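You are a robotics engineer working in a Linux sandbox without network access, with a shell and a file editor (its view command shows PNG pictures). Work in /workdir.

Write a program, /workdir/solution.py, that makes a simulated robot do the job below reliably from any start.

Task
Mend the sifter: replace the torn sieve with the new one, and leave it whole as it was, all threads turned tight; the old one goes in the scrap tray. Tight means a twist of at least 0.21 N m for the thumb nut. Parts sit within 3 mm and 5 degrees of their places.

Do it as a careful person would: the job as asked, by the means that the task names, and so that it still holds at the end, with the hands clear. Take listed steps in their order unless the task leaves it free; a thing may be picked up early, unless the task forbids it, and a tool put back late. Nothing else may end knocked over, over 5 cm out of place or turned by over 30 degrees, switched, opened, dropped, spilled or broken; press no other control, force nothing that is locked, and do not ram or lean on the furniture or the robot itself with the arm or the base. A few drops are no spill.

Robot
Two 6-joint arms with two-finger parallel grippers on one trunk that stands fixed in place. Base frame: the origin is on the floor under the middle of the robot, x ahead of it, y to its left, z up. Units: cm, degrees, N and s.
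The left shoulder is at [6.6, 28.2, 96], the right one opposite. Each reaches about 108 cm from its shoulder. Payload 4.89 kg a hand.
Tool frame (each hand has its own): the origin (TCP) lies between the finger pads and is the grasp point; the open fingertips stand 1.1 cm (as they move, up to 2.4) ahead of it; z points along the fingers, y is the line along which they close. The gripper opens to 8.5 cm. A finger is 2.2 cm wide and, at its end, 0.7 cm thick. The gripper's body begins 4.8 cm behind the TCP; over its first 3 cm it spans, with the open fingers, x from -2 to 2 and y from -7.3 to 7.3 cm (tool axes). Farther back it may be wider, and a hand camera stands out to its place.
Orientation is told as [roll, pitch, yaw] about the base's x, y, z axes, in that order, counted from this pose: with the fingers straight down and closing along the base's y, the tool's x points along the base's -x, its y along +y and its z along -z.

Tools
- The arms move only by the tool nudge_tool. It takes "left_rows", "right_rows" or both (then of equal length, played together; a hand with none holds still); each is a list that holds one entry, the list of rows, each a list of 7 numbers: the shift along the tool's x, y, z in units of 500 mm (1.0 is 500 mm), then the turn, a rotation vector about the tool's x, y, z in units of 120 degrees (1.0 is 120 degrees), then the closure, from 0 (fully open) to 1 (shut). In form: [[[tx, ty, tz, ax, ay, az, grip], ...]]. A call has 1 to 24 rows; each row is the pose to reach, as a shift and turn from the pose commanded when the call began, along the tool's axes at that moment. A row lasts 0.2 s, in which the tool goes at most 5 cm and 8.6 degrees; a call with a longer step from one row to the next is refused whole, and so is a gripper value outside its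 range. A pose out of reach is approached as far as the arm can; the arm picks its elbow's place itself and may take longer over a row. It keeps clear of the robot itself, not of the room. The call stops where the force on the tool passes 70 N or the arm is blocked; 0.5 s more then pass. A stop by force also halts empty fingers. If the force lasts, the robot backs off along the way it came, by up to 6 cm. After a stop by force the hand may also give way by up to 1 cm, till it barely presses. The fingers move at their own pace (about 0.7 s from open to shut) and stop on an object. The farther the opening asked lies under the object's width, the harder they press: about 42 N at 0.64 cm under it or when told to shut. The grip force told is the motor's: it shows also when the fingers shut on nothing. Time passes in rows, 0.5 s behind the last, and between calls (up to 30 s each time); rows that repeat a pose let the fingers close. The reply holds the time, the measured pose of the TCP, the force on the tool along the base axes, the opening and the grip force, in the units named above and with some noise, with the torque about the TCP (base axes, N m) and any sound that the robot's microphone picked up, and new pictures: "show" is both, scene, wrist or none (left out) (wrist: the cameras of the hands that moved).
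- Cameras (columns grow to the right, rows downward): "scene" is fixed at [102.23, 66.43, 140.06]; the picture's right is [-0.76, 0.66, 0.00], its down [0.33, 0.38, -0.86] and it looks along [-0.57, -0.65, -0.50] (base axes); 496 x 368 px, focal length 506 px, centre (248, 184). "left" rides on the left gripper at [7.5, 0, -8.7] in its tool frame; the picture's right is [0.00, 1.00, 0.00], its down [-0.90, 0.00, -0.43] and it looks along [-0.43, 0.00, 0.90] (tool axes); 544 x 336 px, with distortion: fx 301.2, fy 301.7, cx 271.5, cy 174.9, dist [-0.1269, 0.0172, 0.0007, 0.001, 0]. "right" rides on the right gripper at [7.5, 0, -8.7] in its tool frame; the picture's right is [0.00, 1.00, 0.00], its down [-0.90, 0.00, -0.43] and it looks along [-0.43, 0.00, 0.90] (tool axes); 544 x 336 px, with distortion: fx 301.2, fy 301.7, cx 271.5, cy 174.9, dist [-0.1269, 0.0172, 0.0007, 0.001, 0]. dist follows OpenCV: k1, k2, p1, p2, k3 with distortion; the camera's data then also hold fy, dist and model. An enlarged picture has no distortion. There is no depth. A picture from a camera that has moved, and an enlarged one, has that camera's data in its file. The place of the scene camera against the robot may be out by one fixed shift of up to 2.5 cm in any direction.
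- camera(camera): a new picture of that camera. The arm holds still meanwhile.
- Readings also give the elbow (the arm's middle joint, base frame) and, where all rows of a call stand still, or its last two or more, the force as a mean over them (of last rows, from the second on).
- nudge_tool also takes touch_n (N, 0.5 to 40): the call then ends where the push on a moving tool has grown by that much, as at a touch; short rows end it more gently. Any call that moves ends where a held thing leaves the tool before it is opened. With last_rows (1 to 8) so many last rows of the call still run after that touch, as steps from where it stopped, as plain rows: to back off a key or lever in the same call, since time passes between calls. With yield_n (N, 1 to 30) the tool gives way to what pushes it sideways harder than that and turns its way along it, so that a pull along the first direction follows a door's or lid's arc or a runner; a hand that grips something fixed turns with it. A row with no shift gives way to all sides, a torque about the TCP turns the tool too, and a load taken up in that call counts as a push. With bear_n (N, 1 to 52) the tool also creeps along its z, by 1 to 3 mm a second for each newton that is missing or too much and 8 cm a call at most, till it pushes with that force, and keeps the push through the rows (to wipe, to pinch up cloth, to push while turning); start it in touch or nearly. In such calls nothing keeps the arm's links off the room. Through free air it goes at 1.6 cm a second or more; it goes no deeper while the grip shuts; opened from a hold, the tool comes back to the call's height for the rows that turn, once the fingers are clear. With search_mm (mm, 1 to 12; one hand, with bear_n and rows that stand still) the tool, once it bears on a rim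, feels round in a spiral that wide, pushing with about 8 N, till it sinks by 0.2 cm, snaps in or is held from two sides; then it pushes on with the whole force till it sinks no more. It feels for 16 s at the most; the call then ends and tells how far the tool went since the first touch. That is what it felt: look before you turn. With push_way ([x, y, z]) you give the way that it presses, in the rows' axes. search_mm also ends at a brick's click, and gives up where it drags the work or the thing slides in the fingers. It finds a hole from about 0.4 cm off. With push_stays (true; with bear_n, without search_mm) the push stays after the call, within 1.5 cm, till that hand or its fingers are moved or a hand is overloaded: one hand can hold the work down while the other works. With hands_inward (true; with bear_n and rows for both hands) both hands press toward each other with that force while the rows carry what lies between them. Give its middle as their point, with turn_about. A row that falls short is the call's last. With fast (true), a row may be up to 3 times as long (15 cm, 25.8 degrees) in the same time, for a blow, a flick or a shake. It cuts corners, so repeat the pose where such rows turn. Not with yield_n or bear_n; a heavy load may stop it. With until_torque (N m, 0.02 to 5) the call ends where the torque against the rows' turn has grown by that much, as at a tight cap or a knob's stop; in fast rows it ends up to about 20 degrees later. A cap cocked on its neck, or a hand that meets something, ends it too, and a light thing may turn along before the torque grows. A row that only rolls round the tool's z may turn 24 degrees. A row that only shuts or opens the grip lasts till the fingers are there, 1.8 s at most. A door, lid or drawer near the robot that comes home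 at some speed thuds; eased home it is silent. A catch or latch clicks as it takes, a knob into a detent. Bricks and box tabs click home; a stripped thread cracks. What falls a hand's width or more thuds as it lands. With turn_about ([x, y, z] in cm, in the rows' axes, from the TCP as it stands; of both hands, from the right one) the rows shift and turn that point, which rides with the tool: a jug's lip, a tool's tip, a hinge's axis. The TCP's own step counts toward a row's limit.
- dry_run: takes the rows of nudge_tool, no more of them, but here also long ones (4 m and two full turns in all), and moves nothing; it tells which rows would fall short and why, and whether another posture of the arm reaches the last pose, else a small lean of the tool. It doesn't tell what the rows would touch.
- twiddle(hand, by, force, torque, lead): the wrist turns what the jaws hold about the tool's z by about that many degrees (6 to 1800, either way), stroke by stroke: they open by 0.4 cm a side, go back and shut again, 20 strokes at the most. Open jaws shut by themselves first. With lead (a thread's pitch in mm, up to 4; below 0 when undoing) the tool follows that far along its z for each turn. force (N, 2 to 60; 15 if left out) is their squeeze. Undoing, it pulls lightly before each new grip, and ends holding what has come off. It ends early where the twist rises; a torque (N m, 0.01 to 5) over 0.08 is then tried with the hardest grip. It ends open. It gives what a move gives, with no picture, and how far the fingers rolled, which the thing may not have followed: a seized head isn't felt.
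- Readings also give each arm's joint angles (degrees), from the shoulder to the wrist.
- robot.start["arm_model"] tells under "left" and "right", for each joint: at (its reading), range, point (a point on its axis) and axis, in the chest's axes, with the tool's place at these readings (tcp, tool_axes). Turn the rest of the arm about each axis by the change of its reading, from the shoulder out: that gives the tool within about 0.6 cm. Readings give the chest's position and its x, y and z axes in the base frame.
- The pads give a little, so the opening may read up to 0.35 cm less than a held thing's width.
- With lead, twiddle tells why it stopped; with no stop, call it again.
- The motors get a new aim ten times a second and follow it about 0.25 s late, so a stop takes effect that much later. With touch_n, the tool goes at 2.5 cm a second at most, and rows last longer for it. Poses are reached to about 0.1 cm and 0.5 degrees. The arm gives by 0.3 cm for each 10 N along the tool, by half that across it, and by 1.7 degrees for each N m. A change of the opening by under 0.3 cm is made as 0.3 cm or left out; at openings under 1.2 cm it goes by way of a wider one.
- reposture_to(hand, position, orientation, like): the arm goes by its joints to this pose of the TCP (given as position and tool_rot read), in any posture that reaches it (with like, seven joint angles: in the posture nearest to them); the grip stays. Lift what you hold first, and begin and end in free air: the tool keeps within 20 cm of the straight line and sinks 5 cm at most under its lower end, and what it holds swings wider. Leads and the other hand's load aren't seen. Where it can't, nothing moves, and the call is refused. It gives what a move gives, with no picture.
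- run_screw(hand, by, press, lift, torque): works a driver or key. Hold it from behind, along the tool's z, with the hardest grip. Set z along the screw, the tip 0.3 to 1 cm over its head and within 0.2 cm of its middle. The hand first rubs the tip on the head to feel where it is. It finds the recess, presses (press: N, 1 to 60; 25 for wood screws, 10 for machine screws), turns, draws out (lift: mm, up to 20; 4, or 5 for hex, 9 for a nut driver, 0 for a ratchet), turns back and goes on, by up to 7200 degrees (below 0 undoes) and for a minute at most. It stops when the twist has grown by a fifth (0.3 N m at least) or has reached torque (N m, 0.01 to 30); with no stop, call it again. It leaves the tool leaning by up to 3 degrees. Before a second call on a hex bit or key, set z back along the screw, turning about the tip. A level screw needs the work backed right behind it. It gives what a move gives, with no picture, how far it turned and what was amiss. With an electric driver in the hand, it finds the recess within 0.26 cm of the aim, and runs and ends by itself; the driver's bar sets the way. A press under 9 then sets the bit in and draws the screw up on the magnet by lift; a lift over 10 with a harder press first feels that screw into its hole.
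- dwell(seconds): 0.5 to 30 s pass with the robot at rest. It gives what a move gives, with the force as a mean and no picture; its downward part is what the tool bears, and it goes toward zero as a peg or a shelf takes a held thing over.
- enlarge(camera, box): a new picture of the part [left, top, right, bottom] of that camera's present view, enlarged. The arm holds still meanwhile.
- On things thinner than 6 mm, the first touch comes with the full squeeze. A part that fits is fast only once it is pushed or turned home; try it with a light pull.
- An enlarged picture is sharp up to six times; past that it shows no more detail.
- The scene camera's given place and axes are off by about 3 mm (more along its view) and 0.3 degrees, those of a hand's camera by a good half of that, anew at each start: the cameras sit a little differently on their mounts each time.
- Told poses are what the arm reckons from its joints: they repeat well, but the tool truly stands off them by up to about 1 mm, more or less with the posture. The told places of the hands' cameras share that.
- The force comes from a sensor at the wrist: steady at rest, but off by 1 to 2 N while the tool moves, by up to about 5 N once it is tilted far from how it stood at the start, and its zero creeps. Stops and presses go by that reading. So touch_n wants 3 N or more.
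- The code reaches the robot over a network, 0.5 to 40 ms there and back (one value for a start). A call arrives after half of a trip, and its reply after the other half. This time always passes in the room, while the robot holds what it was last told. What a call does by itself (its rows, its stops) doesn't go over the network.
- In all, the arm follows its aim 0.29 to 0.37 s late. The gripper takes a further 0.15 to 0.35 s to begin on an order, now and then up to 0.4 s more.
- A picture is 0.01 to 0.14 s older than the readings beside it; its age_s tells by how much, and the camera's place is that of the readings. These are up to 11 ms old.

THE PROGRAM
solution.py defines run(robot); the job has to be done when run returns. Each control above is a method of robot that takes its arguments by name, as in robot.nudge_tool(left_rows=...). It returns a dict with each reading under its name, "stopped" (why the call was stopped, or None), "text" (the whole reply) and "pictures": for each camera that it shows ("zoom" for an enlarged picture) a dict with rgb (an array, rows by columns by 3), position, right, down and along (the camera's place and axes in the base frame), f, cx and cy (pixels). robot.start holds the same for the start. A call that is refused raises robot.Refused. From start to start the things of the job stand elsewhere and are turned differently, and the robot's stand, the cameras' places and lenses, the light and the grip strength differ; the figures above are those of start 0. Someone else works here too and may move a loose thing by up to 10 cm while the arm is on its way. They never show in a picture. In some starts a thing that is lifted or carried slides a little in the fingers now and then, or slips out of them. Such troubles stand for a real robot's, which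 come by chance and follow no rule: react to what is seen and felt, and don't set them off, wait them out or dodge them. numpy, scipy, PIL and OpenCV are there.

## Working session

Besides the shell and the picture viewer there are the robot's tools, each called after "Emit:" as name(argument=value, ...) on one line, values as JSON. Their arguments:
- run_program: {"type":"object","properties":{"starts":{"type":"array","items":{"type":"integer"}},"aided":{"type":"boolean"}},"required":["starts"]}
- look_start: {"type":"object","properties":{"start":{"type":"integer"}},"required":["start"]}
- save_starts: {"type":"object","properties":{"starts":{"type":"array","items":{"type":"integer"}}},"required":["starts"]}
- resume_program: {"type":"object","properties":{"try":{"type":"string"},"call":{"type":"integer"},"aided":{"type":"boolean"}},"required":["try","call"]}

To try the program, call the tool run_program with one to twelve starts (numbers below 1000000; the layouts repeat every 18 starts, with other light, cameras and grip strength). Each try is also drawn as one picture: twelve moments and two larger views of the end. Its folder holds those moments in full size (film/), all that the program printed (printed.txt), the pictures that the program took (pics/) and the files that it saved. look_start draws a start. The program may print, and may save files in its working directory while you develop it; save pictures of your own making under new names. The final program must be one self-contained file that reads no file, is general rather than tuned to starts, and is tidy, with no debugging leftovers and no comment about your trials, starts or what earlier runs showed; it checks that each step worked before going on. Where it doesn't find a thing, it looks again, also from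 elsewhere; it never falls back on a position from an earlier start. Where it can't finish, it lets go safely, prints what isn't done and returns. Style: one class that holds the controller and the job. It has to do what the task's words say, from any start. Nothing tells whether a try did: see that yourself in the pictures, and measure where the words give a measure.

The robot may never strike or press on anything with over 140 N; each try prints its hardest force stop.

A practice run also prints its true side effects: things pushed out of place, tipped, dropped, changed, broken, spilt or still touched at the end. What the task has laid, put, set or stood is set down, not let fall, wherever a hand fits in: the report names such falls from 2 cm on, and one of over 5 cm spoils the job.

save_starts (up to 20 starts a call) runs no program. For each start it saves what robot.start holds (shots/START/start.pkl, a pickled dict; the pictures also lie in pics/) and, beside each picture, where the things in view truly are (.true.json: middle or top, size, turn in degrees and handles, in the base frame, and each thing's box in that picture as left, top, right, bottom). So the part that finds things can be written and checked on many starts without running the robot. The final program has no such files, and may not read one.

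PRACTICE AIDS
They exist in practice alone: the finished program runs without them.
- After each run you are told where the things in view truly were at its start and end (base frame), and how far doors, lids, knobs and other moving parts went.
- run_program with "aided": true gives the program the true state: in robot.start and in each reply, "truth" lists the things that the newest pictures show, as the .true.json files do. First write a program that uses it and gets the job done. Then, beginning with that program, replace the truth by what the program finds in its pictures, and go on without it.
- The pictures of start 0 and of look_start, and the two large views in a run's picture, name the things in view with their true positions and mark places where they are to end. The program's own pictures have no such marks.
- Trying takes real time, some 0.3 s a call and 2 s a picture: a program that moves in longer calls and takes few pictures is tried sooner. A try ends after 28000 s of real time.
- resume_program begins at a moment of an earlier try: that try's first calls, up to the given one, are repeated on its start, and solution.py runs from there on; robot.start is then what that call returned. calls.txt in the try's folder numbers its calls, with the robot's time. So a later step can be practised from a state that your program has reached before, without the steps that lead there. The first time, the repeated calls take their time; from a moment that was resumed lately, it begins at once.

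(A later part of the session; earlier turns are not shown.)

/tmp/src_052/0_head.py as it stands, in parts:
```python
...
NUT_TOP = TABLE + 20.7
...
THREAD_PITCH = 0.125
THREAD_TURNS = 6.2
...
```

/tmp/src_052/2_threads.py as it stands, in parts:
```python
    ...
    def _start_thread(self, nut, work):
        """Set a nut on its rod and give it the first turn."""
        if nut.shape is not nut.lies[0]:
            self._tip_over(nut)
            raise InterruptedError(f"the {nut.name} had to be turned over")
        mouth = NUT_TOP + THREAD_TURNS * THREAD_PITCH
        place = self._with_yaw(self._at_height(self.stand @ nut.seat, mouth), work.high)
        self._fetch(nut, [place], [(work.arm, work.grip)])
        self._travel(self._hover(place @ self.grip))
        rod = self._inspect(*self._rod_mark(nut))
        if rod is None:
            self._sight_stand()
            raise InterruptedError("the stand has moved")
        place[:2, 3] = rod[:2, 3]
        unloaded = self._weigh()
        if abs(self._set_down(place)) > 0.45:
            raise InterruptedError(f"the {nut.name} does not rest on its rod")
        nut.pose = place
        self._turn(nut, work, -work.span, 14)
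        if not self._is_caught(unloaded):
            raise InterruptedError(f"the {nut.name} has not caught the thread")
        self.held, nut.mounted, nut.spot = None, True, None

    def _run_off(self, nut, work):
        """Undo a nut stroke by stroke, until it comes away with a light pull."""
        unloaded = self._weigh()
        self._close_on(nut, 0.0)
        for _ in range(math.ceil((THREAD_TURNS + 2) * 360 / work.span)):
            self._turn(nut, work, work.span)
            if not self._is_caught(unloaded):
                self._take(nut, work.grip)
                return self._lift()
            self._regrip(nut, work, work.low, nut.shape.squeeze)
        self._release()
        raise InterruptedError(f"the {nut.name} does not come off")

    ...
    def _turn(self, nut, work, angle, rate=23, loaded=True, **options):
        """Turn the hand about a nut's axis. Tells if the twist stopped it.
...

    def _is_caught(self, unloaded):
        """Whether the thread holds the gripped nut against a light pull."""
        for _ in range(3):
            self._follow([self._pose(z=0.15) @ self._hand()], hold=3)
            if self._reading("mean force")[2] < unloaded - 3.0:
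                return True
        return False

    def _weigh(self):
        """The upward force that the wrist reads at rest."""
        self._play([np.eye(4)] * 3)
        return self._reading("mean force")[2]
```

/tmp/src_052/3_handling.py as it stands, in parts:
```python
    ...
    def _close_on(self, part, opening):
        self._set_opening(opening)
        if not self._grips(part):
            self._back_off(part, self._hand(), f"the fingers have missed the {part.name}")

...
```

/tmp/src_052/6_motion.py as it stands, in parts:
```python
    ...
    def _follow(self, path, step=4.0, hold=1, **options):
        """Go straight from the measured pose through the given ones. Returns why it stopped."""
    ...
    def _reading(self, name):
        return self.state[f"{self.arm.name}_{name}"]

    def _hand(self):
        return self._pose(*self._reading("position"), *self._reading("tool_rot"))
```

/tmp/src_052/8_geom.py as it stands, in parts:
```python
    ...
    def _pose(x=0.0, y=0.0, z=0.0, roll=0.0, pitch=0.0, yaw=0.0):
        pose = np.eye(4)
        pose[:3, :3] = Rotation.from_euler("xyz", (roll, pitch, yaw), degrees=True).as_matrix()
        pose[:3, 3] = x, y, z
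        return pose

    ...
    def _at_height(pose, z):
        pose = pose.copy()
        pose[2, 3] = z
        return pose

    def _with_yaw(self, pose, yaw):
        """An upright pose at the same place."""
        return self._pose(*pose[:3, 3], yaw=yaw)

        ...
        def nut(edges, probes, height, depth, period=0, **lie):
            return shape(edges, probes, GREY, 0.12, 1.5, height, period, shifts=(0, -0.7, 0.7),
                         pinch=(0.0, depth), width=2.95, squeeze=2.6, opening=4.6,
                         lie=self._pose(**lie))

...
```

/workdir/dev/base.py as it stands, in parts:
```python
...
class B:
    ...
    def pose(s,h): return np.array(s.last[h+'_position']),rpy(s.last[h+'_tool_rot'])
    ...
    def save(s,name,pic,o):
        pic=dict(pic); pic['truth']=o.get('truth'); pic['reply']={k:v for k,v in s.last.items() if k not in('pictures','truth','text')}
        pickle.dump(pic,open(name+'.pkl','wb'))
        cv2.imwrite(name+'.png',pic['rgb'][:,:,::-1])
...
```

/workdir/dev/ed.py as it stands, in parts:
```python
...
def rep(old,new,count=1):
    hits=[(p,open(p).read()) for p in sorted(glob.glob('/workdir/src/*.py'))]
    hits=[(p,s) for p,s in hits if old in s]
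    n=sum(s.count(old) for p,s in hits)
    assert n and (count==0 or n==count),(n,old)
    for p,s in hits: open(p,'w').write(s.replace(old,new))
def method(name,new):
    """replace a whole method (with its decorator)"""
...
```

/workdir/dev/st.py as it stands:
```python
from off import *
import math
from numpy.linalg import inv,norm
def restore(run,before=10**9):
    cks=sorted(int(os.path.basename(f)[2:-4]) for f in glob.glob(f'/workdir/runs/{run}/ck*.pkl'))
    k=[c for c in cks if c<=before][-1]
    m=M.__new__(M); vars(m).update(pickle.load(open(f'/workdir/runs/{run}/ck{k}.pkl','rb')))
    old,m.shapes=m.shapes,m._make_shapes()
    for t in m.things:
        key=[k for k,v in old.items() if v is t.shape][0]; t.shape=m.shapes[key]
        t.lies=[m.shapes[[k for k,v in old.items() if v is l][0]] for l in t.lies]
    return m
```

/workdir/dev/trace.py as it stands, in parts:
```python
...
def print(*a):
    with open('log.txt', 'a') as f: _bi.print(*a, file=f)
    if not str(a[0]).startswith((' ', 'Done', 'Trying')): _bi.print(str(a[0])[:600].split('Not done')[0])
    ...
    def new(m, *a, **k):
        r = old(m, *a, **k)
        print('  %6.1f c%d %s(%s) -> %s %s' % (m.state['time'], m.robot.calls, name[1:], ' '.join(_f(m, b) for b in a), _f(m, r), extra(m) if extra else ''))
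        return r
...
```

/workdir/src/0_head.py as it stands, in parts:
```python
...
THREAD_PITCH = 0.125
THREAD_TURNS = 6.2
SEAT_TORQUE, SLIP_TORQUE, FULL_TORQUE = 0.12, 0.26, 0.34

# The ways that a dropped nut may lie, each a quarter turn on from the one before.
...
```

```bash
cd /workdir; cat > /tmp/lf.py <<'E'
import re,glob,numpy as np,collections
D=collections.defaultdict(list)
for f in sorted(glob.glob('runs/0[3-5]*/log.txt')):
    part=None;F0=None
    for l in open(f):
        m=re.search(r'lower\(.*F\[(.*?)\]',l)
        if m: F0=eval(m[1])[2]
        m=re.search(r'close_on\((.*?) [\d.]+\)',l)
        if m: part=m[1]
        m=re.search(r'lift\(\).*F\[(.*?)\]',l)
        if m and F0 is not None: D[part].append((eval(m[1])[2],eval(m[1])[2]-F0,f[5:18]))
for k,v in D.items():
    print(k,len(v),np.percentile([a[0] for a in v],[0,1,5,50,95,100]).round(1),np.percentile([a[1] for a in v],[0,1,5,50,95,100]).round(1),min(v)[2])
E
python /tmp/lf.py
for s in 4015 4019 4020 4023; do echo == $s; grep -n "DROP\|FOUND\|Trying\|CK\|Giving" runs/052_start$s/log.txt | cut -c1-230 | tail -22; done
```

```text
new sieve 87 [-2.7 -2.6 -2.5 -1.5 -0.4  0.8] [-3.  -2.7 -2.4 -1.6 -1.1 -1. ] 032_start2024
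first nut 182 [-2.  -1.8 -1.2 -0.4  0.5  3. ] [-2.1 -1.6 -1.3 -0.7  0.   0.4] 052_start4012
second nut 207 [-11.3  -7.7  -1.5  -0.4   0.6   2.5] [-11.4  -7.7  -1.5  -0.7  -0.    0.6] 052_start4013
clamp bar 148 [-2.  -2.  -1.7 -0.7  0.2  0.8] [-2.3 -2.1 -1.7 -1.  -0.4  0.3] 036_start3021
lid 142 [-2.9 -2.7 -2.2 -1.3 -0.3  0.6] [-2.9 -2.8 -2.4 -1.6 -0.7 -0.3] 036_start3018
upper sieve 143 [-3.3 -3.2 -2.6 -1.4 -0.6  0.6] [-2.8 -2.7 -2.4 -1.7 -0.9  0.4] 036_start3018
torn sieve 84 [-3.2 -3.  -2.4 -1.5 -0.6  0.2] [-3.  -2.7 -2.6 -1.7 -1.  -0.9] 033_start3007
== 4015
28:  CK 13 unscrew the first nut
85:  DROP first nut c88
87:Trying again to unscrew the first nut: the first nut has slipped out of the fingers
103:  FOUND first nut nut <74.86 34.23 77.60|0.0 0.0 0.0> views 20-21 74s thumb(87.3 28.0 95.9 y-123 t0) thumb(74.9 34.2 76.8 y-51 t0)
117:  CK 113 unscrew the second nut
166:  DROP second nut c174
168:Trying again to unscrew the second nut: the second nut has slipped out of the fingers
184:  FOUND second nut nut <80.91 29.64 77.60|0.0 0.0 0.1> views 34-35 327s thumb(81.1 29.4 78.6 y-64 t0) thumb(74.1 37.1 76.8 y-50 t0)
192:  DROP first nut c191
193:Trying again to unscrew the second nut: the first nut has slipped out of the fingers
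209:  FOUND first nut nut <73.25 36.98 77.60|0.0 0.0 -0.0> views 39-40 209s thumb(81.1 29.4 78.6 y-64 t0) thumb(73.3 36.9 76.8 y-39 t0)
225:  FOUND second nut nut <81.02 29.50 79.64|-1.4 -0.3 -0.0> views 41-42 352s thumb(81.1 29.4 78.6 y-64 t0) thumb(73.3 36.9 76.8 y-39 t0)
230:Trying again to unscrew the second nut: the fingers do not get round the second nut
246:  FOUND second nut nut <81.07 29.46 79.20|-8.4 -5.0 -0.1> views 44-45 302s thumb(81.1 29.4 78.6 y-64 t0) thumb(73.3 36.9 76.8 y-39 t0)
250:Trying again to unscrew the second nut: the fingers do not get round the second nut
266:  FOUND second nut nut <81.06 29.45 79.22|-8.1 -5.4 -0.0> views 47-48 194s thumb(81.1 29.4 78.6 y-64 t0) thumb(73.3 36.9 76.8 y-39 t0)
270:Trying again to unscrew the second nut: the fingers do not get round the second nut
286:  FOUND second nut nut <81.02 29.52 79.64|-0.8 -2.2 0.1> views 50-51 119s thumb(81.1 29.4 78.6 y-64 t0) thumb(73.3 36.9 76.8 y-39 t0)
290:Trying again to unscrew the second nut: the fingers do not get round the second nut
306:  FOUND second nut nut <81.06 29.46 79.22|-8.1 -5.8 0.0> views 53-54 113s thumb(81.1 29.4 78.6 y-64 t0) thumb(73.3 36.9 76.8 y-39 t0)
310:Trying again to unscrew the second nut: the fingers do not get round the second nut
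311:Giving up: dev: looping. Not done: unscrew the second nut; take off the clamp bar; take off the lid; take off the upper sieve; put the torn sieve in the tray; put on the new sieve; put on the upper sieve; put on the lid; put o
== 4019
168:  DROP clamp bar c185
170:Trying again to take off the clamp bar: the clamp bar has slipped out of the fingers
176:  FOUND clamp bar bar <72.16 20.77 77.40|0.0 0.0 -53.0> views 39-40 335s clamp(72.1 20.8 76.7 y-53 t0)
182:Trying again to take off the clamp bar: the clamp bar has slipped out of the fingers
188:  FOUND clamp bar bar <68.08 18.15 77.40|0.0 0.0 -28.6> views 43-44 410s clamp(68.1 18.2 76.7 y-29 t180)
193:Trying again to take off the clamp bar: the first nut is not where it was
209:  FOUND first nut nut <66.37 32.06 77.60|0.0 0.0 0.0> views 48-49 232s thumb(66.3 32.1 76.8 y102 t0) thumb(58.9 27.0 76.8 y60 t0)
215:  FOUND clamp bar bar <68.08 18.20 77.40|0.0 0.0 -28.6> views 50-51 163s clamp(68.1 18.2 76.7 y-29 t180)
222:  DROP second nut c225
223:Trying again to take off the clamp bar: the second nut has slipped out of the fingers
239:  FOUND second nut nut <59.31 26.82 77.60|0.0 0.0 0.0> views 54-55 126s thumb(66.3 32.1 76.8 y102 t0) thumb(59.3 26.9 76.8 y59 t0)
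245:  FOUND clamp bar bar <68.05 18.17 77.40|0.0 0.0 -28.6> views 56-57 124s clamp(68.1 18.2 76.7 y-29 t180)
260:Trying again to take off the clamp bar: no grip suits the clamp bar and its spot
266:  FOUND clamp bar bar <68.02 18.18 77.40|0.0 0.0 -28.6> views 63-64 90s clamp(68.1 18.2 76.7 y-29 t180)
281:Trying again to take off the clamp bar: no grip suits the clamp bar and its spot
287:  FOUND clamp bar bar <68.01 18.14 77.40|0.0 0.0 -28.6> views 70-71 91s clamp(68.1 18.2 76.7 y-29 t180)
302:Trying again to take off the clamp bar: no grip suits the clamp bar and its spot
308:  FOUND clamp bar bar <68.04 18.14 77.40|0.0 0.0 -28.6> views 77-78 89s clamp(68.1 18.2 76.7 y-29 t180)
323:Trying again to take off the clamp bar: no grip suits the clamp bar and its spot
329:  FOUND clamp bar bar <68.05 18.16 77.40|0.0 0.0 -28.6> views 84-85 105s clamp(68.1 18.2 76.7 y-29 t180)
344:Trying again to take off the clamp bar: no grip suits the clamp bar and its spot
345:Giving up: dev: looping. Not done: take off the clamp bar; take off the lid; take off the upper sieve; put the torn sieve in the tray; put on the new sieve; put on the upper sieve; put on the lid; put on the clamp bar; screw t
== 4020
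1:  CK 0 find the sifter, the new sieve and the tray
28:  CK 13 unscrew the first nut
93:  CK 97 unscrew the second nut
150:  CK 168 take off the clamp bar
164:  CK 186 take off the lid
178:  CK 205 take off the upper sieve
184:  DROP upper sieve c214
185:Trying again to take off the upper sieve: the upper sieve has slipped out of the fingers
394:  FOUND upper sieve sieve <84.03 27.83 86.56|3.2 46.0 19.8> views 45-140 1331s red(74.5 17.6 90.1 y-71 t73)
398:Trying again to take off the upper sieve: the upper sieve is not where it was
645:  FOUND upper sieve sieve <86.02 29.77 83.43|3.2 43.1 20.0> views 144-255 636s red(74.5 17.6 90.1 y-71 t73)
649:Trying again to take off the upper sieve: the upper sieve is not where it was
888:  FOUND upper sieve sieve <88.41 33.06 80.50|3.2 43.3 20.0> views 259-366 411s red(74.5 17.6 90.1 y-71 t73)
892:Trying again to take off the upper sieve: the upper sieve is not where it was
1147:  FOUND upper sieve sieve <89.91 36.57 78.24|3.2 43.2 20.0> views 370-485 374s red(74.5 17.6 90.1 y-71 t73)
1151:Trying again to take off the upper sieve: the upper sieve is not where it was
1416:  FOUND upper sieve sieve <88.95 34.06 79.78|3.2 43.2 20.0> views 489-610 378s red(74.5 17.6 90.1 y-71 t73)
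1420:Trying again to take off the upper sieve: the upper sieve is not where it was
1421:Giving up: dev: looping. Not done: take off the upper sieve; put the torn sieve in the tray; put on the new sieve; put on the upper sieve; put on the lid; put on the clamp bar; screw the first nut tight; screw the second nut 
== 4023
1:  CK 0 find the sifter, the new sieve and the tray
28:  CK 13 unscrew the first nut
93:  CK 96 unscrew the second nut
142:  DROP second nut c156
143:Trying again to unscrew the second nut: the second nut has slipped out of the fingers
159:  FOUND second nut nut <87.69 14.50 96.91|0.7 -0.6 -78.6> views 30-31 317s thumb(79.9 37.0 76.8 y2 t0) thumb(87.7 14.6 95.9 y4 t0)
165:  DROP second nut c169
167:Trying again to unscrew the second nut: the second nut has slipped out of the fingers
183:  FOUND second nut nut on edge <94.14 26.50 78.71|4.4 -0.9 16.1> views 34-35 267s thumb(79.9 37.0 76.8 y2 t0) thumb(93.5 26.5 77.5 y106 t90)
184:Trying again to unscrew the second nut: no grip suits the second nut and its spot
200:  FOUND second nut nut on edge <94.06 26.55 78.98|0.0 0.0 16.1> views 36-37 219s thumb(79.9 37.0 76.8 y2 t0) thumb(93.5 26.5 77.5 y106 t90)
202:Trying again to unscrew the second nut: no grip suits the second nut and its spot
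218:  FOUND second nut nut on edge <94.10 26.55 78.98|0.0 0.0 16.2> views 38-39 256s thumb(79.9 37.0 76.8 y2 t0) thumb(93.5 26.5 77.5 y106 t90)
220:Trying again to unscrew the second nut: no grip suits the second nut and its spot
236:  FOUND second nut nut on edge <94.10 26.54 78.98|0.0 0.0 16.1> views 40-41 199s thumb(79.9 37.0 76.8 y2 t0) thumb(93.5 26.5 77.5 y106 t90)
238:Trying again to unscrew the second nut: no grip suits the second nut and its spot
254:  FOUND second nut nut on edge <94.15 26.58 78.44|-1.4 -1.1 15.3> views 42-43 196s thumb(79.9 37.0 76.8 y2 t0) thumb(93.5 26.5 77.5 y106 t90)
256:Trying again to unscrew the second nut: no grip suits the second nut and its spot
257:Giving up: dev: looping. Not done: unscrew the second nut; take off the clamp bar; take off the lid; take off the upper sieve; put the torn sieve in the tray; put on the new sieve; put on the upper sieve; put on the lid; put o
```

```bash
cd /workdir; cat dev/ed.py; cat mk.sh; python - <<'E'
import sys; sys.path.insert(0,'dev')
from ed import *
rep('''        """Undo a nut stroke by stroke, until it comes away with a light pull."""
        unloaded = self._weigh()
        self._close_on(nut, 0.0)
        for _ in range(math.ceil((THREAD_TURNS + 2) * 360 / work.span)):
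            self._turn(nut, work, work.span)
            if not self._is_caught(unloaded):
''','''        """Undo a nut stroke by stroke, until from its last turn it comes away with a light pull."""
        unloaded = self._weigh()
        self._close_on(nut, 0.0)
        for _ in range(math.ceil((THREAD_TURNS + 2) * 360 / work.span)):
            self._turn(nut, work, work.span)
            if nut.pose[2, 3] > MOUTH - THREAD_PITCH and not self._is_caught(unloaded):
''')
rep('''        mouth = NUT_TOP + THREAD_TURNS * THREAD_PITCH
        place = self._with_yaw(self._at_height(self.stand @ nut.seat, mouth), work.high)
''','''        place = self._with_yaw(self._at_height(self.stand @ nut.seat, MOUTH), work.high)
''')
rep('''THREAD_TURNS = 6.2
''','''THREAD_TURNS = 6.2
MOUTH = NUT_TOP + THREAD_TURNS * THREAD_PITCH
''')
method('_is_caught','''    def _is_caught(self, unloaded):
        """Whether the thread holds the gripped nut against a light pull. A free nut rises."""
        start = self._hand()[2, 3]
        for _ in range(8):
            self._follow([self._pose(z=0.15) @ self._hand()], hold=3)
            if self._reading("mean force")[2] < unloaded - 3.0:
                break
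            if self._hand()[2, 3] > start + 0.5:
                return False
        return True
''')
E
sed -n '/def _run_off/,/def _run_on/p;/def _is_caught/,$p' src/2_threads.py
```

```text
import glob
def rep(old,new,count=1):
    hits=[(p,open(p).read()) for p in sorted(glob.glob('/workdir/src/*.py'))]
    hits=[(p,s) for p,s in hits if old in s]
    n=sum(s.count(old) for p,s in hits)
    assert n and (count==0 or n==count),(n,old)
    for p,s in hits: open(p,'w').write(s.replace(old,new))
def method(name,new):
    """replace a whole method (with its decorator)"""
    import re
    for p in sorted(glob.glob('/workdir/src/*.py')):
        s=open(p).read()
        m=re.search(r'(    @staticmethod\n)?    def '+name+r'\(.*?(?=\n    @staticmethod\n|\n    def |\n\ndef |\Z)',s,re.S)
        if m:
            tail=s[m.end():]
            new=new.strip('\n')
            body=(new+'\n'+('\n' if not tail else '')) if new else ''
            open(p,'w').write(s[:m.start()]+body+(tail if new else tail[1:])); return
    raise KeyError(name)
#!/bin/sh
cd /workdir; cat src/*.py > solution.py; [ "$1" = dev ] && cat dev/trace.py $2 >> solution.py; python -c "import ast;ast.parse(open('solution.py').read())"; wc -l solution.py
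    def _run_off(self, nut, work):
        """Undo a nut stroke by stroke, until from its last turn it comes away with a light pull."""
        unloaded = self._weigh()
        self._close_on(nut, 0.0)
        for _ in range(math.ceil((THREAD_TURNS + 2) * 360 / work.span)):
            self._turn(nut, work, work.span)
            if nut.pose[2, 3] > MOUTH - THREAD_PITCH and not self._is_caught(unloaded):
                self._take(nut, work.grip)
                return self._lift()
            self._regrip(nut, work, work.low, nut.shape.squeeze)
        self._release()
        raise InterruptedError(f"the {nut.name} does not come off")

    def _run_on(self, nut, work):
    def _is_caught(self, unloaded):
        """Whether the thread holds the gripped nut against a light pull. A free nut rises."""
        start = self._hand()[2, 3]
        for _ in range(8):
            self._follow([self._pose(z=0.15) @ self._hand()], hold=3)
            if self._reading("mean force")[2] < unloaded - 3.0:
                break
            if self._hand()[2, 3] > start + 0.5:
                return False
        return True

    def _weigh(self):
        """The upward force that the wrist reads at rest."""
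        self._play([np.eye(4)] * 3)
        return self._reading("mean force")[2]
```

```bash
cd /workdir; grep -n "lower\|FOUND\|set_stand" runs/052_start4015/log.txt | tail -16 | cut -c1-230; echo; sed -n 168,195p runs/052_start4019/log.txt | cut -c1-220;  grep set_stand runs/052_start4019/log.txt | tail -1; grep set_stand runs/052_start4023/log.txt | tail -1
```

```text
146:   318.1 c150 set_stand(<82.91 21.45 0.00|0.0 0.0 57.7>) -> None 
153:   333.1 c158 set_stand(<82.91 21.52 0.00|0.0 0.0 57.7>) -> None 
160:   348.0 c166 set_stand(<82.97 21.55 0.00|0.0 0.0 57.7>) -> None 
184:  FOUND second nut nut <80.91 29.64 77.60|0.0 0.0 0.1> views 34-35 327s thumb(81.1 29.4 78.6 y-64 t0) thumb(74.1 37.1 76.8 y-50 t0)
187:   424.0 c183 lower(<74.09 37.12 78.80|0.0 0.0 0.0>) -> -0.09 <74.04 37.14 78.71|0.2 -0.2 -0.1> F[-0.2, -0.5, 0.7] T0.01 w4.59/0
209:  FOUND first nut nut <73.25 36.98 77.60|0.0 0.0 -0.0> views 39-40 209s thumb(81.1 29.4 78.6 y-64 t0) thumb(73.3 36.9 76.8 y-39 t0)
225:  FOUND second nut nut <81.02 29.50 79.64|-1.4 -0.3 -0.0> views 41-42 352s thumb(81.1 29.4 78.6 y-64 t0) thumb(73.3 36.9 76.8 y-39 t0)
228:   527.1 c204 lower(<80.88 29.80 80.81|-0.4 -9.4 -60.0>) -> 1.67 <80.87 29.70 82.48|-0.7 -9.7 -59.7> F[-0.1, 0.8, 2.1] T0.01 w4.69/0
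246:  FOUND second nut nut <81.07 29.46 79.20|-8.4 -5.0 -0.1> views 44-45 302s thumb(81.1 29.4 78.6 y-64 t0) thumb(73.3 36.9 76.8 y-39 t0)
248:   584.6 c214 lower(<80.99 29.62 80.38|0.2 -9.7 -60.4>) -> 2.06 <80.99 29.60 82.44|-0.0 -10.2 -60.7> F[0.6, 0.1, 2.2] T0.04 w4.69/0
266:  FOUND second nut nut <81.06 29.45 79.22|-8.1 -5.4 -0.0> views 47-48 194s thumb(81.1 29.4 78.6 y-64 t0) thumb(73.3 36.9 76.8 y-39 t0)
268:   642.0 c224 lower(<80.95 29.62 80.40|0.6 -9.7 -60.4>) -> 2.12 <80.95 29.52 82.52|0.6 -10.0 -60.3> F[-0.7, 0.5, 2.5] T0.03 w4.69/0
286:  FOUND second nut nut <81.02 29.52 79.64|-0.8 -2.2 0.1> views 50-51 119s thumb(81.1 29.4 78.6 y-64 t0) thumb(73.3 36.9 76.8 y-39 t0)
288:   695.3 c234 lower(<80.83 29.79 80.81|1.6 -9.8 -60.2>) -> 1.66 <80.94 29.77 82.47|1.4 -10.0 -59.8> F[0.0, 0.6, 2.7] T-0.01 w4.69/0
306:  FOUND second nut nut <81.06 29.46 79.22|-8.1 -5.8 0.0> views 53-54 113s thumb(81.1 29.4 78.6 y-64 t0) thumb(73.3 36.9 76.8 y-39 t0)
308:   749.4 c244 lower(<80.97 29.63 80.40|1.0 -9.9 -60.5>) -> 2.05 <81.09 29.67 82.45|0.9 -10.3 -60.3> F[0.7, 0.3, 2.9] T-0.01 w4.69/0

  DROP clamp bar c185
      c186 NOTE ['heard: thud']
Trying again to take off the clamp bar: the clamp bar has slipped out of the fingers
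   393.3 c189 detect(view39 bar <66.14 28.92 77.40|0.0 0.0 0.0> 26.69 True) -> ((<72.19 20.72 77.40|0.0 0.0 -53.1>,1.00),(<72.71 20.01 79.65|16.6 -2.1 -53.1>,0.78),(<73.65 18.78 78.68|-11.0 -0.1 -53.3>,0.65)) 
   393.3 c189 detect(view39 bar <72.21 20.72 77.40|0.0 0.0 0.0> 10 True) -> ((<72.19 20.72 77.40|0.0 0.0 -53.1>,1.00),(<72.71 20.01 79.62|16.3 -1.9 -53.1>,0.78),(<73.65 18.78 78.68|-11.0 -0.0 -53.3>,0.65)) 
   393.3 c189 detect(view39 bar <65.14 9.41 94.40|0.0 0.0 -30.8> 10 True) -> ((<75.47 17.49 96.80|-7.6 -19.0 -52.7>,0.59)) 
   393.3 c189 detect(view39 bar <65.14 9.41 91.60|0.0 0.0 -30.8> 10 True) -> ((<75.32 17.41 92.37|5.2 -16.1 -52.3>,0.63),(<73.26 19.26 88.61|44.7 2.6 -53.3>,0.59),(<74.73 16.49 92.49|5.1 -12.9 -53.9>,0.57)) 
   425.0 c191 detect(view40 bar <72.19 20.72 77.40|0.0 0.0 -53.1> 2.00 True) -> ((<72.16 20.77 77.40|0.0 0.0 -53.0>,1.00),(<72.16 20.78 77.43|0.1 -0.4 -53.0>,1.00),(<72.71 20.07 79.52|-19.7 -2.7 -53.0>,0.75)) 
  FOUND clamp bar bar <72.16 20.77 77.40|0.0 0.0 -53.0> views 39-40 335s clamp(72.1 20.8 76.7 y-53 t0)
   431.3 c193 detect(view41 bar <72.16 20.77 77.40|0.0 0.0 -53.0> 1.50 False) -> ((<72.16 20.78 77.40|0.0 0.0 -53.0>,1.00),(<71.58 21.56 77.40|0.0 0.0 -53.0>,0.56)) 
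   442.5 c195 lower(<72.16 20.78 78.70|0.0 0.0 127.0>) -> -0.02 <72.15 20.81 78.68|0.3 0.0 127.2> F[0.2, 0.3, 0.1] T-0.02 w4.64/0
   444.9 c196 close_on(clamp bar 2.15) -> None <72.15 20.81 78.69|0.3 0.1 127.2> F[0.1, 0.5, 0.1] T-0.02 w2.59/20
   444.9 GAUGE clamp bar <0.03 0.00 0.01|0.3 0.1 -0.2> q1.00/1.00 w2.59 v42 bias<-0.02 -0.01 0.05|0.3 -0.6 -0.1>
      c199 NOTE ['stopped in row 5 (left hand): the held thing left the tool; the commanded pose is now the measured one']
Trying again to take off the clamp bar: the clamp bar has slipped out of the fingers
   451.3 c202 detect(view43 bar <65.86 28.97 77.40|0.0 0.0 0.0> 26.66 True) -> ((<68.15 18.14 77.40|0.0 0.0 -28.6>,1.00),(<68.21 18.15 78.61|3.0 7.0 -28.7>,0.79),(<69.91 17.28 80.49|18.1 6.5 -28.8>,0.68)) 
   451.3 c202 detect(view43 bar <72.10 20.80 77.40|0.0 0.0 0.0> 10 True) -> ((<68.15 18.14 77.40|0.0 0.0 -28.6>,1.00),(<69.91 17.28 80.48|18.1 6.6 -28.8>,0.68),(<71.12 16.55 78.06|-0.9 1.5 -28.7>,0.57)) 
   451.3 c202 detect(view43 bar <65.14 9.41 94.40|0.0 0.0 -30.8> 10 True) -> ((<74.81 14.81 96.57|-41.6 -15.2 -28.9>,0.73),(<75.17 17.18 95.55|14.7 1.3 -28.3>,0.70),(<69.85 18.33 93.17|12.3 18.7 -29.7>,0.56)) 
   451.3 c202 detect(view43 bar <65.14 9.41 91.60|0.0 0.0 -30.8> 10 True) -> ((<72.35 15.82 91.61|8.0 -15.0 -28.8>,0.76),(<72.18 15.91 91.13|-5.1 -14.6 -28.9>,0.74),(<68.60 18.37 89.25|-46.9 11.6 -29.0>,0.57)) 
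   483.0 c204 detect(view44 bar <68.15 18.14 77.40|0.0 0.0 -28.6> 2.00 True) -> ((<68.08 18.15 77.40|0.0 0.0 -28.6>,1.00),(<68.72 17.58 79.46|-14.5 -2.6 -28.8>,0.75),(<67.26 18.58 77.48|7.2 0.3 -28.6>,0.56)) 
  FOUND clamp bar bar <68.08 18.15 77.40|0.0 0.0 -28.6> views 43-44 410s clamp(68.1 18.2 76.7 y-29 t180)
   483.0 c204 reserve(first nut (left)) -> None 
   496.6 c206 detect(view45 nut <64.82 28.09 77.60|0.0 0.0 160.0> 1.50 False) -> () 
   498.2 c208 detect(view46 nut <64.82 28.09 77.60|0.0 0.0 160.0> 1.50 False) -> () 
   507.7 c211 detect(view47 nut <64.82 28.09 77.60|0.0 0.0 160.0> 1.50 False) -> () 
Trying again to take off the clamp bar: the first nut is not where it was
   509.7 c213 detect(view48 nut <59.66 14.39 77.60|0.0 0.0 0.0> 26.82 True) -> ((<66.26 32.07 77.60|0.0 0.0 0.0>,1.00),(<58.82 26.99 77.60|0.0 0.0 0.0>,0.94),(<75.46 13.62 75.66|-17.1 -5.9 0.6>,0.67)) 
   509.7 c213 detect(view48 nut <64.82 28.09 77.60|0.0 0.0 0.0> 10 True) -> ((<66.26 32.07 77.60|0.0 0.0 0.0>,1.00),(<58.82 26.99 77.60|0.0 0.0 0.0>,0.94),(<60.76 21.66 75.79|-8.1 13.6 0.1>,0.63)) 
   286.4 c147 set_stand(<65.14 9.41 0.00|0.0 0.0 -30.8>) -> None 
   289.1 c148 set_stand(<85.97 19.89 0.00|0.0 0.0 -78.0>) -> None 
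```

```bash
cd /workdir; python - <<'E'
from PIL import Image
ims=[Image.open(f'runs/052_start{s}/film.png') for s in (4015,4019,4020,4023)]
print([i.size for i in ims])
W=Image.new('RGB',(1280,800))
for k,i in enumerate(ims):
    W.paste(i.crop((0,600,640,1000)),((k%2)*640,(k//2)*400))
W.save('pics/a1.png')
E
```

```text
[(1280, 1000), (1280, 1000), (1280, 1000), (1280, 1000)]
```

View /workdir/pics/a1.png

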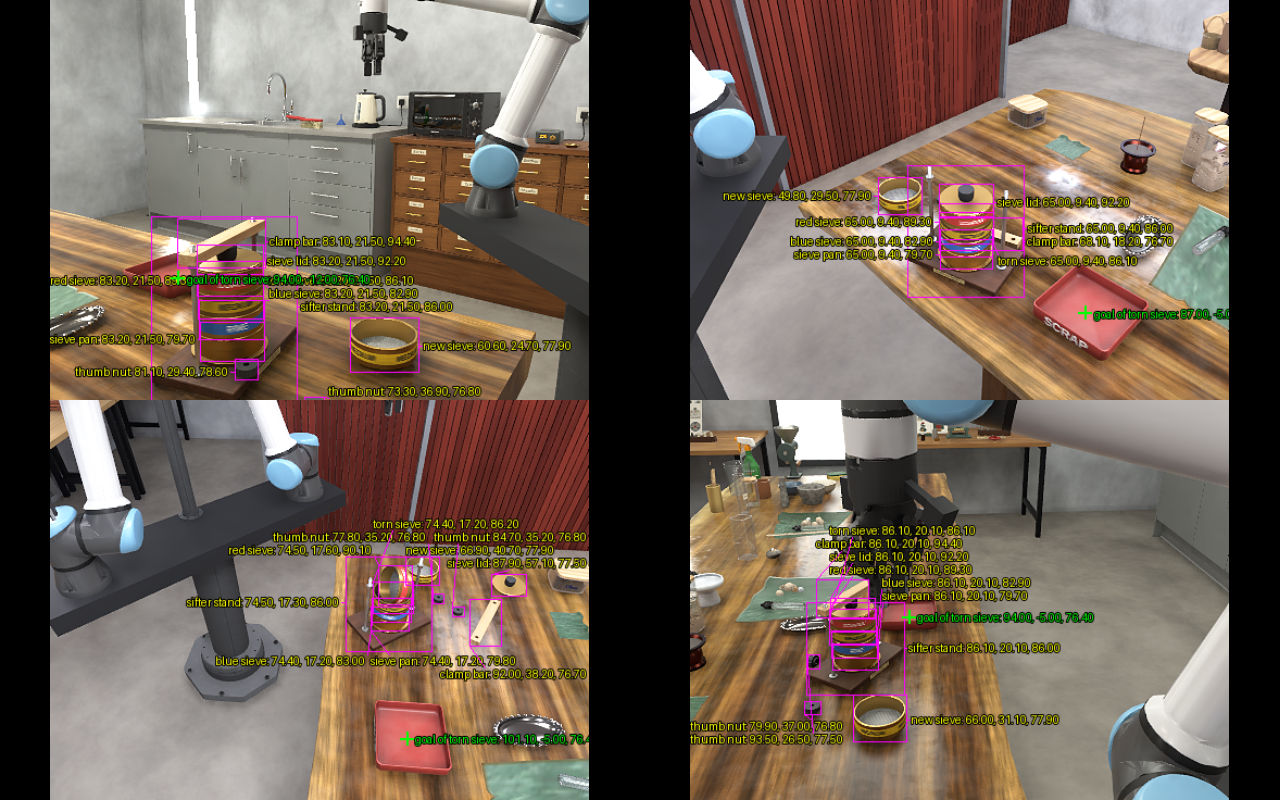

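```bash
cd /workdir; cat > /tmp/ns.py <<'E'
import re,glob,os
n=0;runs=0
for d in sorted(glob.glob('runs/0[2-5]*')):
    f=d+'/log.txt' if os.path.exists(d+'/log.txt') else d+'/printed.txt'
    if not os.path.exists(f): continue
    L=open(f).read().split('\n'); runs+=1
    st=None
    for i,l in enumerate(L):
        m=re.search(r'set_stand\(<(\S+) (\S+) \S+\|\S+ \S+ (\S+)>',l)
        if m: st=tuple(map(float,m.groups()))
        if l.startswith('Trying') and 'slipped' in l and not any('DROP' in x for x in L[max(0,i-5):i]):
            fo=[x for x in L[i+1:i+40] if 'FOUND' in x][:1]
            nxt=[x for x in L[i+1:] if x.startswith(('Trying','Done','Giving'))][:1]
            print(d[5:],l[16:].split(':')[0],'|',st,'|',(re.search(r'<.*?>',fo[0])[0] if fo else ''),'|',nxt[0][:6] if nxt else ''); n+=1
print(n,runs)
E
python /tmp/ns.py | grep -v 4013 | cut -c1-170; cat /tmp/cov.py; cat /tmp/ng.py
```

```text
020_start1084 put on the new sieve | (60.94, 11.12, 68.8) |  | Done: 
020_start1085 put on the lid | (64.95, 9.42, -31.0) |  | Trying
020_start1085 put on the lid | (64.93, 9.41, -30.9) |  | Trying
020_start1085 put on the lid | (64.94, 9.41, -30.9) |  | Trying
020_start1085 put on the lid | (64.94, 9.42, -31.0) |  | Trying
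020_start1085 put on the lid | (64.95, 9.39, -30.8) |  | Trying
020_start1085 put on the lid | (64.94, 9.4, -30.9) |  | Trying
020_start1085 put on the lid | (64.93, 9.41, -30.9) |  | Trying
020_start1085 put on the lid | (64.95, 9.41, -30.9) |  | Trying
020_start1085 put on the lid | (64.93, 9.4, -30.9) |  | Trying
020_start1085 put on the lid | (64.93, 9.4, -30.9) |  | Giving
033_start3002 put on the new sieve | (77.68, 11.05, -85.0) | <64.56 25.74 79.90|0.0 0.0 0.0> | Trying
033_start3002 put on the new sieve | (77.68, 11.05, -85.0) | <63.95 17.01 79.90|0.0 0.0 0.0> | Done: 
033_start3009 screw the second nut tight | (56.36, 11.02, -14.3) | <77.55 27.77 77.60|0.0 0.0 -0.1> | Trying
033_start3010 take off the clamp bar | (61.09, 11.4, 67.9) | <53.59 26.11 79.48|19.5 1.6 64.2> | Trying
036_start3010 put on the clamp bar | (61.16, 11.44, 67.8) | <74.06 33.09 77.40|0.0 0.0 -60.3> | Done: 
036_start3014 put on the lid | (64.75, 14.96, 3.5) | <51.00 37.28 79.00|0.0 0.0 0.0> | Done: 
036_start3018 put on the upper sieve | (75.82, 16.07, -57.7) | <78.85 43.22 79.90|0.0 0.0 0.0> | Done: 
036_start3019 put on the new sieve | (69.62, -1.03, -79.6) | <54.32 25.44 79.90|0.0 0.0 0.0> | Trying
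036_start3019 put on the lid | (69.62, -1.03, -79.6) | <85.98 35.66 79.00|0.0 0.0 0.0> | Done: 
037_start3020 put on the lid | (77.42, 10.94, -86.0) | <71.92 40.07 79.00|0.0 0.0 0.0> | Done: 
037_start3024 put on the new sieve | (55.71, 17.27, -61.7) | <36.57 32.44 79.90|0.0 0.0 0.0> | Done: 
037_start3028 screw the first nut tight | (61.12, 11.34, 68.4) | <57.54 27.88 77.60|0.0 0.0 0.0> | Done: 
037_start3032 unscrew the second nut | (64.83, 14.42, 4.0) | <69.98 32.08 77.60|0.0 0.0 0.1> | Done: 
037_start3032 put on the lid | (64.83, 14.42, 4.0) | <50.95 36.82 79.00|0.0 0.0 0.0> | Trying
037_start3032 put on the lid | (64.83, 14.42, 4.0) | <53.61 31.79 79.00|0.0 0.0 0.0> | Done: 
046_start5067 put on the lid | (86.1, 20.01, -77.9) | <71.04 5.14 79.00|0.0 0.0 -0.0> | Done: 
046_start5114 put on the lid | (66.53, 19.73, -52.6) | <90.07 34.09 79.00|0.0 0.0 0.0> | Done: 
048_start3033 put on the upper sieve | (86.06, 19.91, -78.2) | <79.80 54.95 79.90|0.0 0.0 0.0> | Done: 
048_start3033 put on the lid | (86.06, 19.91, -78.2) | <68.31 2.98 78.93|1.3 -0.1 -0.0> | Done: 
048_start3035 unscrew the second nut | (77.03, -0.84, -30.0) | <85.52 -2.74 100.08|7.6 -29.7 64.1> | Trying
048_start3035 unscrew the second nut | (77.03, -0.84, -30.0) | <60.12 11.03 77.60|0.0 0.0 0.0> | Trying
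048_start3035 unscrew the second nut | (77.03, -0.84, -30.0) | <60.98 8.96 77.60|0.0 0.0 0.2> | Done: 
048_start3035 screw the second nut tight | (77.01, -0.53, -30.3) |  | Trying
048_start3036 put on the new sieve | (76.0, 15.87, -59.0) | <59.72 39.39 79.90|0.0 0.0 0.0> | Done: 
048_start3036 screw the first nut tight | (75.93, 16.01, -58.3) | <57.53 17.21 77.60|0.0 0.0 0.0> | Done: 
048_start3038 unscrew the first nut | (77.58, 10.79, -86.3) | <59.92 7.13 77.60|0.0 0.0 0.0> | Done: 
048_start3040 take off the lid | (64.95, 3.15, -18.1) | <64.94 3.55 93.92|16.8 2.7 -17.4> | Done: 
049_start7002 put on the lid | None |  | Done: 
049_start7004 put on the clamp bar | None |  | Trying
049_start7004 put on the clamp bar | None |  | Trying
049_start7004 screw the second nut tight | None |  | Done: 
050_start7018 screw the first nut tight | None |  | Trying
050_start7019 put on the upper sieve | None |  | Done: 
050_start7020 put on the lid | None |  | Done: 
051_start4001 screw the first nut tight | (65.2, 9.38, -30.7) | <60.31 26.39 77.60|0.0 0.0 0.0> | Done: 
051_start4006 screw the first nut tight | (68.25, 18.85, -4.1) | <83.14 30.25 78.98|0.0 0.0 -20.0> | Trying
051_start4006 screw the first nut tight | (68.24, 18.84, -4.2) | <57.00 33.07 77.60|0.0 0.0 0.0> | Trying
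051_start4009 screw the second nut tight | (70.04, -0.55, -78.9) | <57.23 11.82 78.98|0.0 0.0 -111.0> | Trying
052_start4014 put on the new sieve | (55.93, 17.43, -62.7) | <36.70 27.59 101.16|-0.1 0.1 0.0> | Trying
052_start4014 put on the new sieve | (55.93, 17.43, -62.7) | <36.58 32.19 79.90|0.0 0.0 0.0> | Done: 
052_start4014 put on the lid | (55.93, 17.43, -62.7) | <61.98 -3.09 79.00|0.0 0.0 138.8> | Done: 
052_start4019 take off the clamp bar | (65.14, 9.41, -30.8) | <68.08 18.15 77.40|0.0 0.0 -28.6> | Trying
57 131
import sys; sys.path.insert(0,'/workdir/dev')
from st import *
from multiprocessing import Pool
def one(a):
    run,x,y,sh=a
    m=G[run]; part=m.things[0]; part.mounted=False; part.shape=m.shapes[sh]
    on=abs(x)<10 and abs(y)<6.5
    if math.hypot(x,y)<7.1 or math.hypot(abs(x)-8,y)<2.2: return ' '
    if not on and math.hypot(max(abs(x)-10,0),max(abs(y)-6.5,0))<1.45: return ' '
    part.pose=m.stand@m._pose(x,y,76+1.8*on+part.shape.height,yaw=hash((x,y))%360)
    spot=m._at_height(part.spot,76+part.shape.height)
    p=m._plan(part,m._turns(spot,0),m._choices(part))
    return '#' if p is None else '.' if m._is_central(p[1]) else 's'
G={r:restore(r,60) for r in ('051_start4005','051_start4011')}
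if __name__=='__main__':
  xs=np.arange(-16,16.1,1.5); ys=(-11,-9.5,-8,-6,-4.5,-3,-1.5,0,1.5,3,4.5,6,8,9.5,11)
  with Pool(os.cpu_count()) as P:
    R=[P.map(one,[(r,x,y,sh) for y in ys for x in xs]) for r,sh in (('051_start4005','nut'),('051_start4011','nut'),('051_start4011','nut on edge'))]
  for i,y in enumerate(ys): print('%5.1f'%y,'  |  '.join(''.join(r[i*len(xs):(i+1)*len(xs)]) for r in R))
import sys; sys.path.insert(0,'/workdir/dev')
from st import *
for run,name,sh,p in (('051_start4005',0,'nut',(86.4,33.15,77.6,0,0,0)),('051_start4011',0,'upturned nut',(74.97,18.97,77.6,0,0,0)),('051_start4003',2,'bar',(97,13.1,77.4,0,0,82)),('051_start4004',2,'bar',(67.9,23.5,77.4,0,0,-3))):
    m=restore(run); part=m.things[name]; part.shape=m.shapes[sh]; part.pose=m._pose(*p); part.mounted=False
    print(run,'in stand frame',np.round(m._values(inv(m.stand)@part.pose),1),'spot',part.spot is not None and np.round(m._values(part.spot),1))
    ok=[(a.name,round(math.degrees(math.acos(min(1,g[2,2])))),round(m._easiest(a,part,g,m._turns(part.pose,part.shape.period))[0],1)) for a,g in m._choices(part)]
    print('  ',[o for o in ok if o[2]>-99])
```

```bash
cd /workdir; rm -rf /tmp/src_053; cp -r src /tmp/src_053; ./mk.sh dev; df -h . | tail -1
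```

```text
1521 solution.py
/dev/vda        252G   19G   63G  23% /
```

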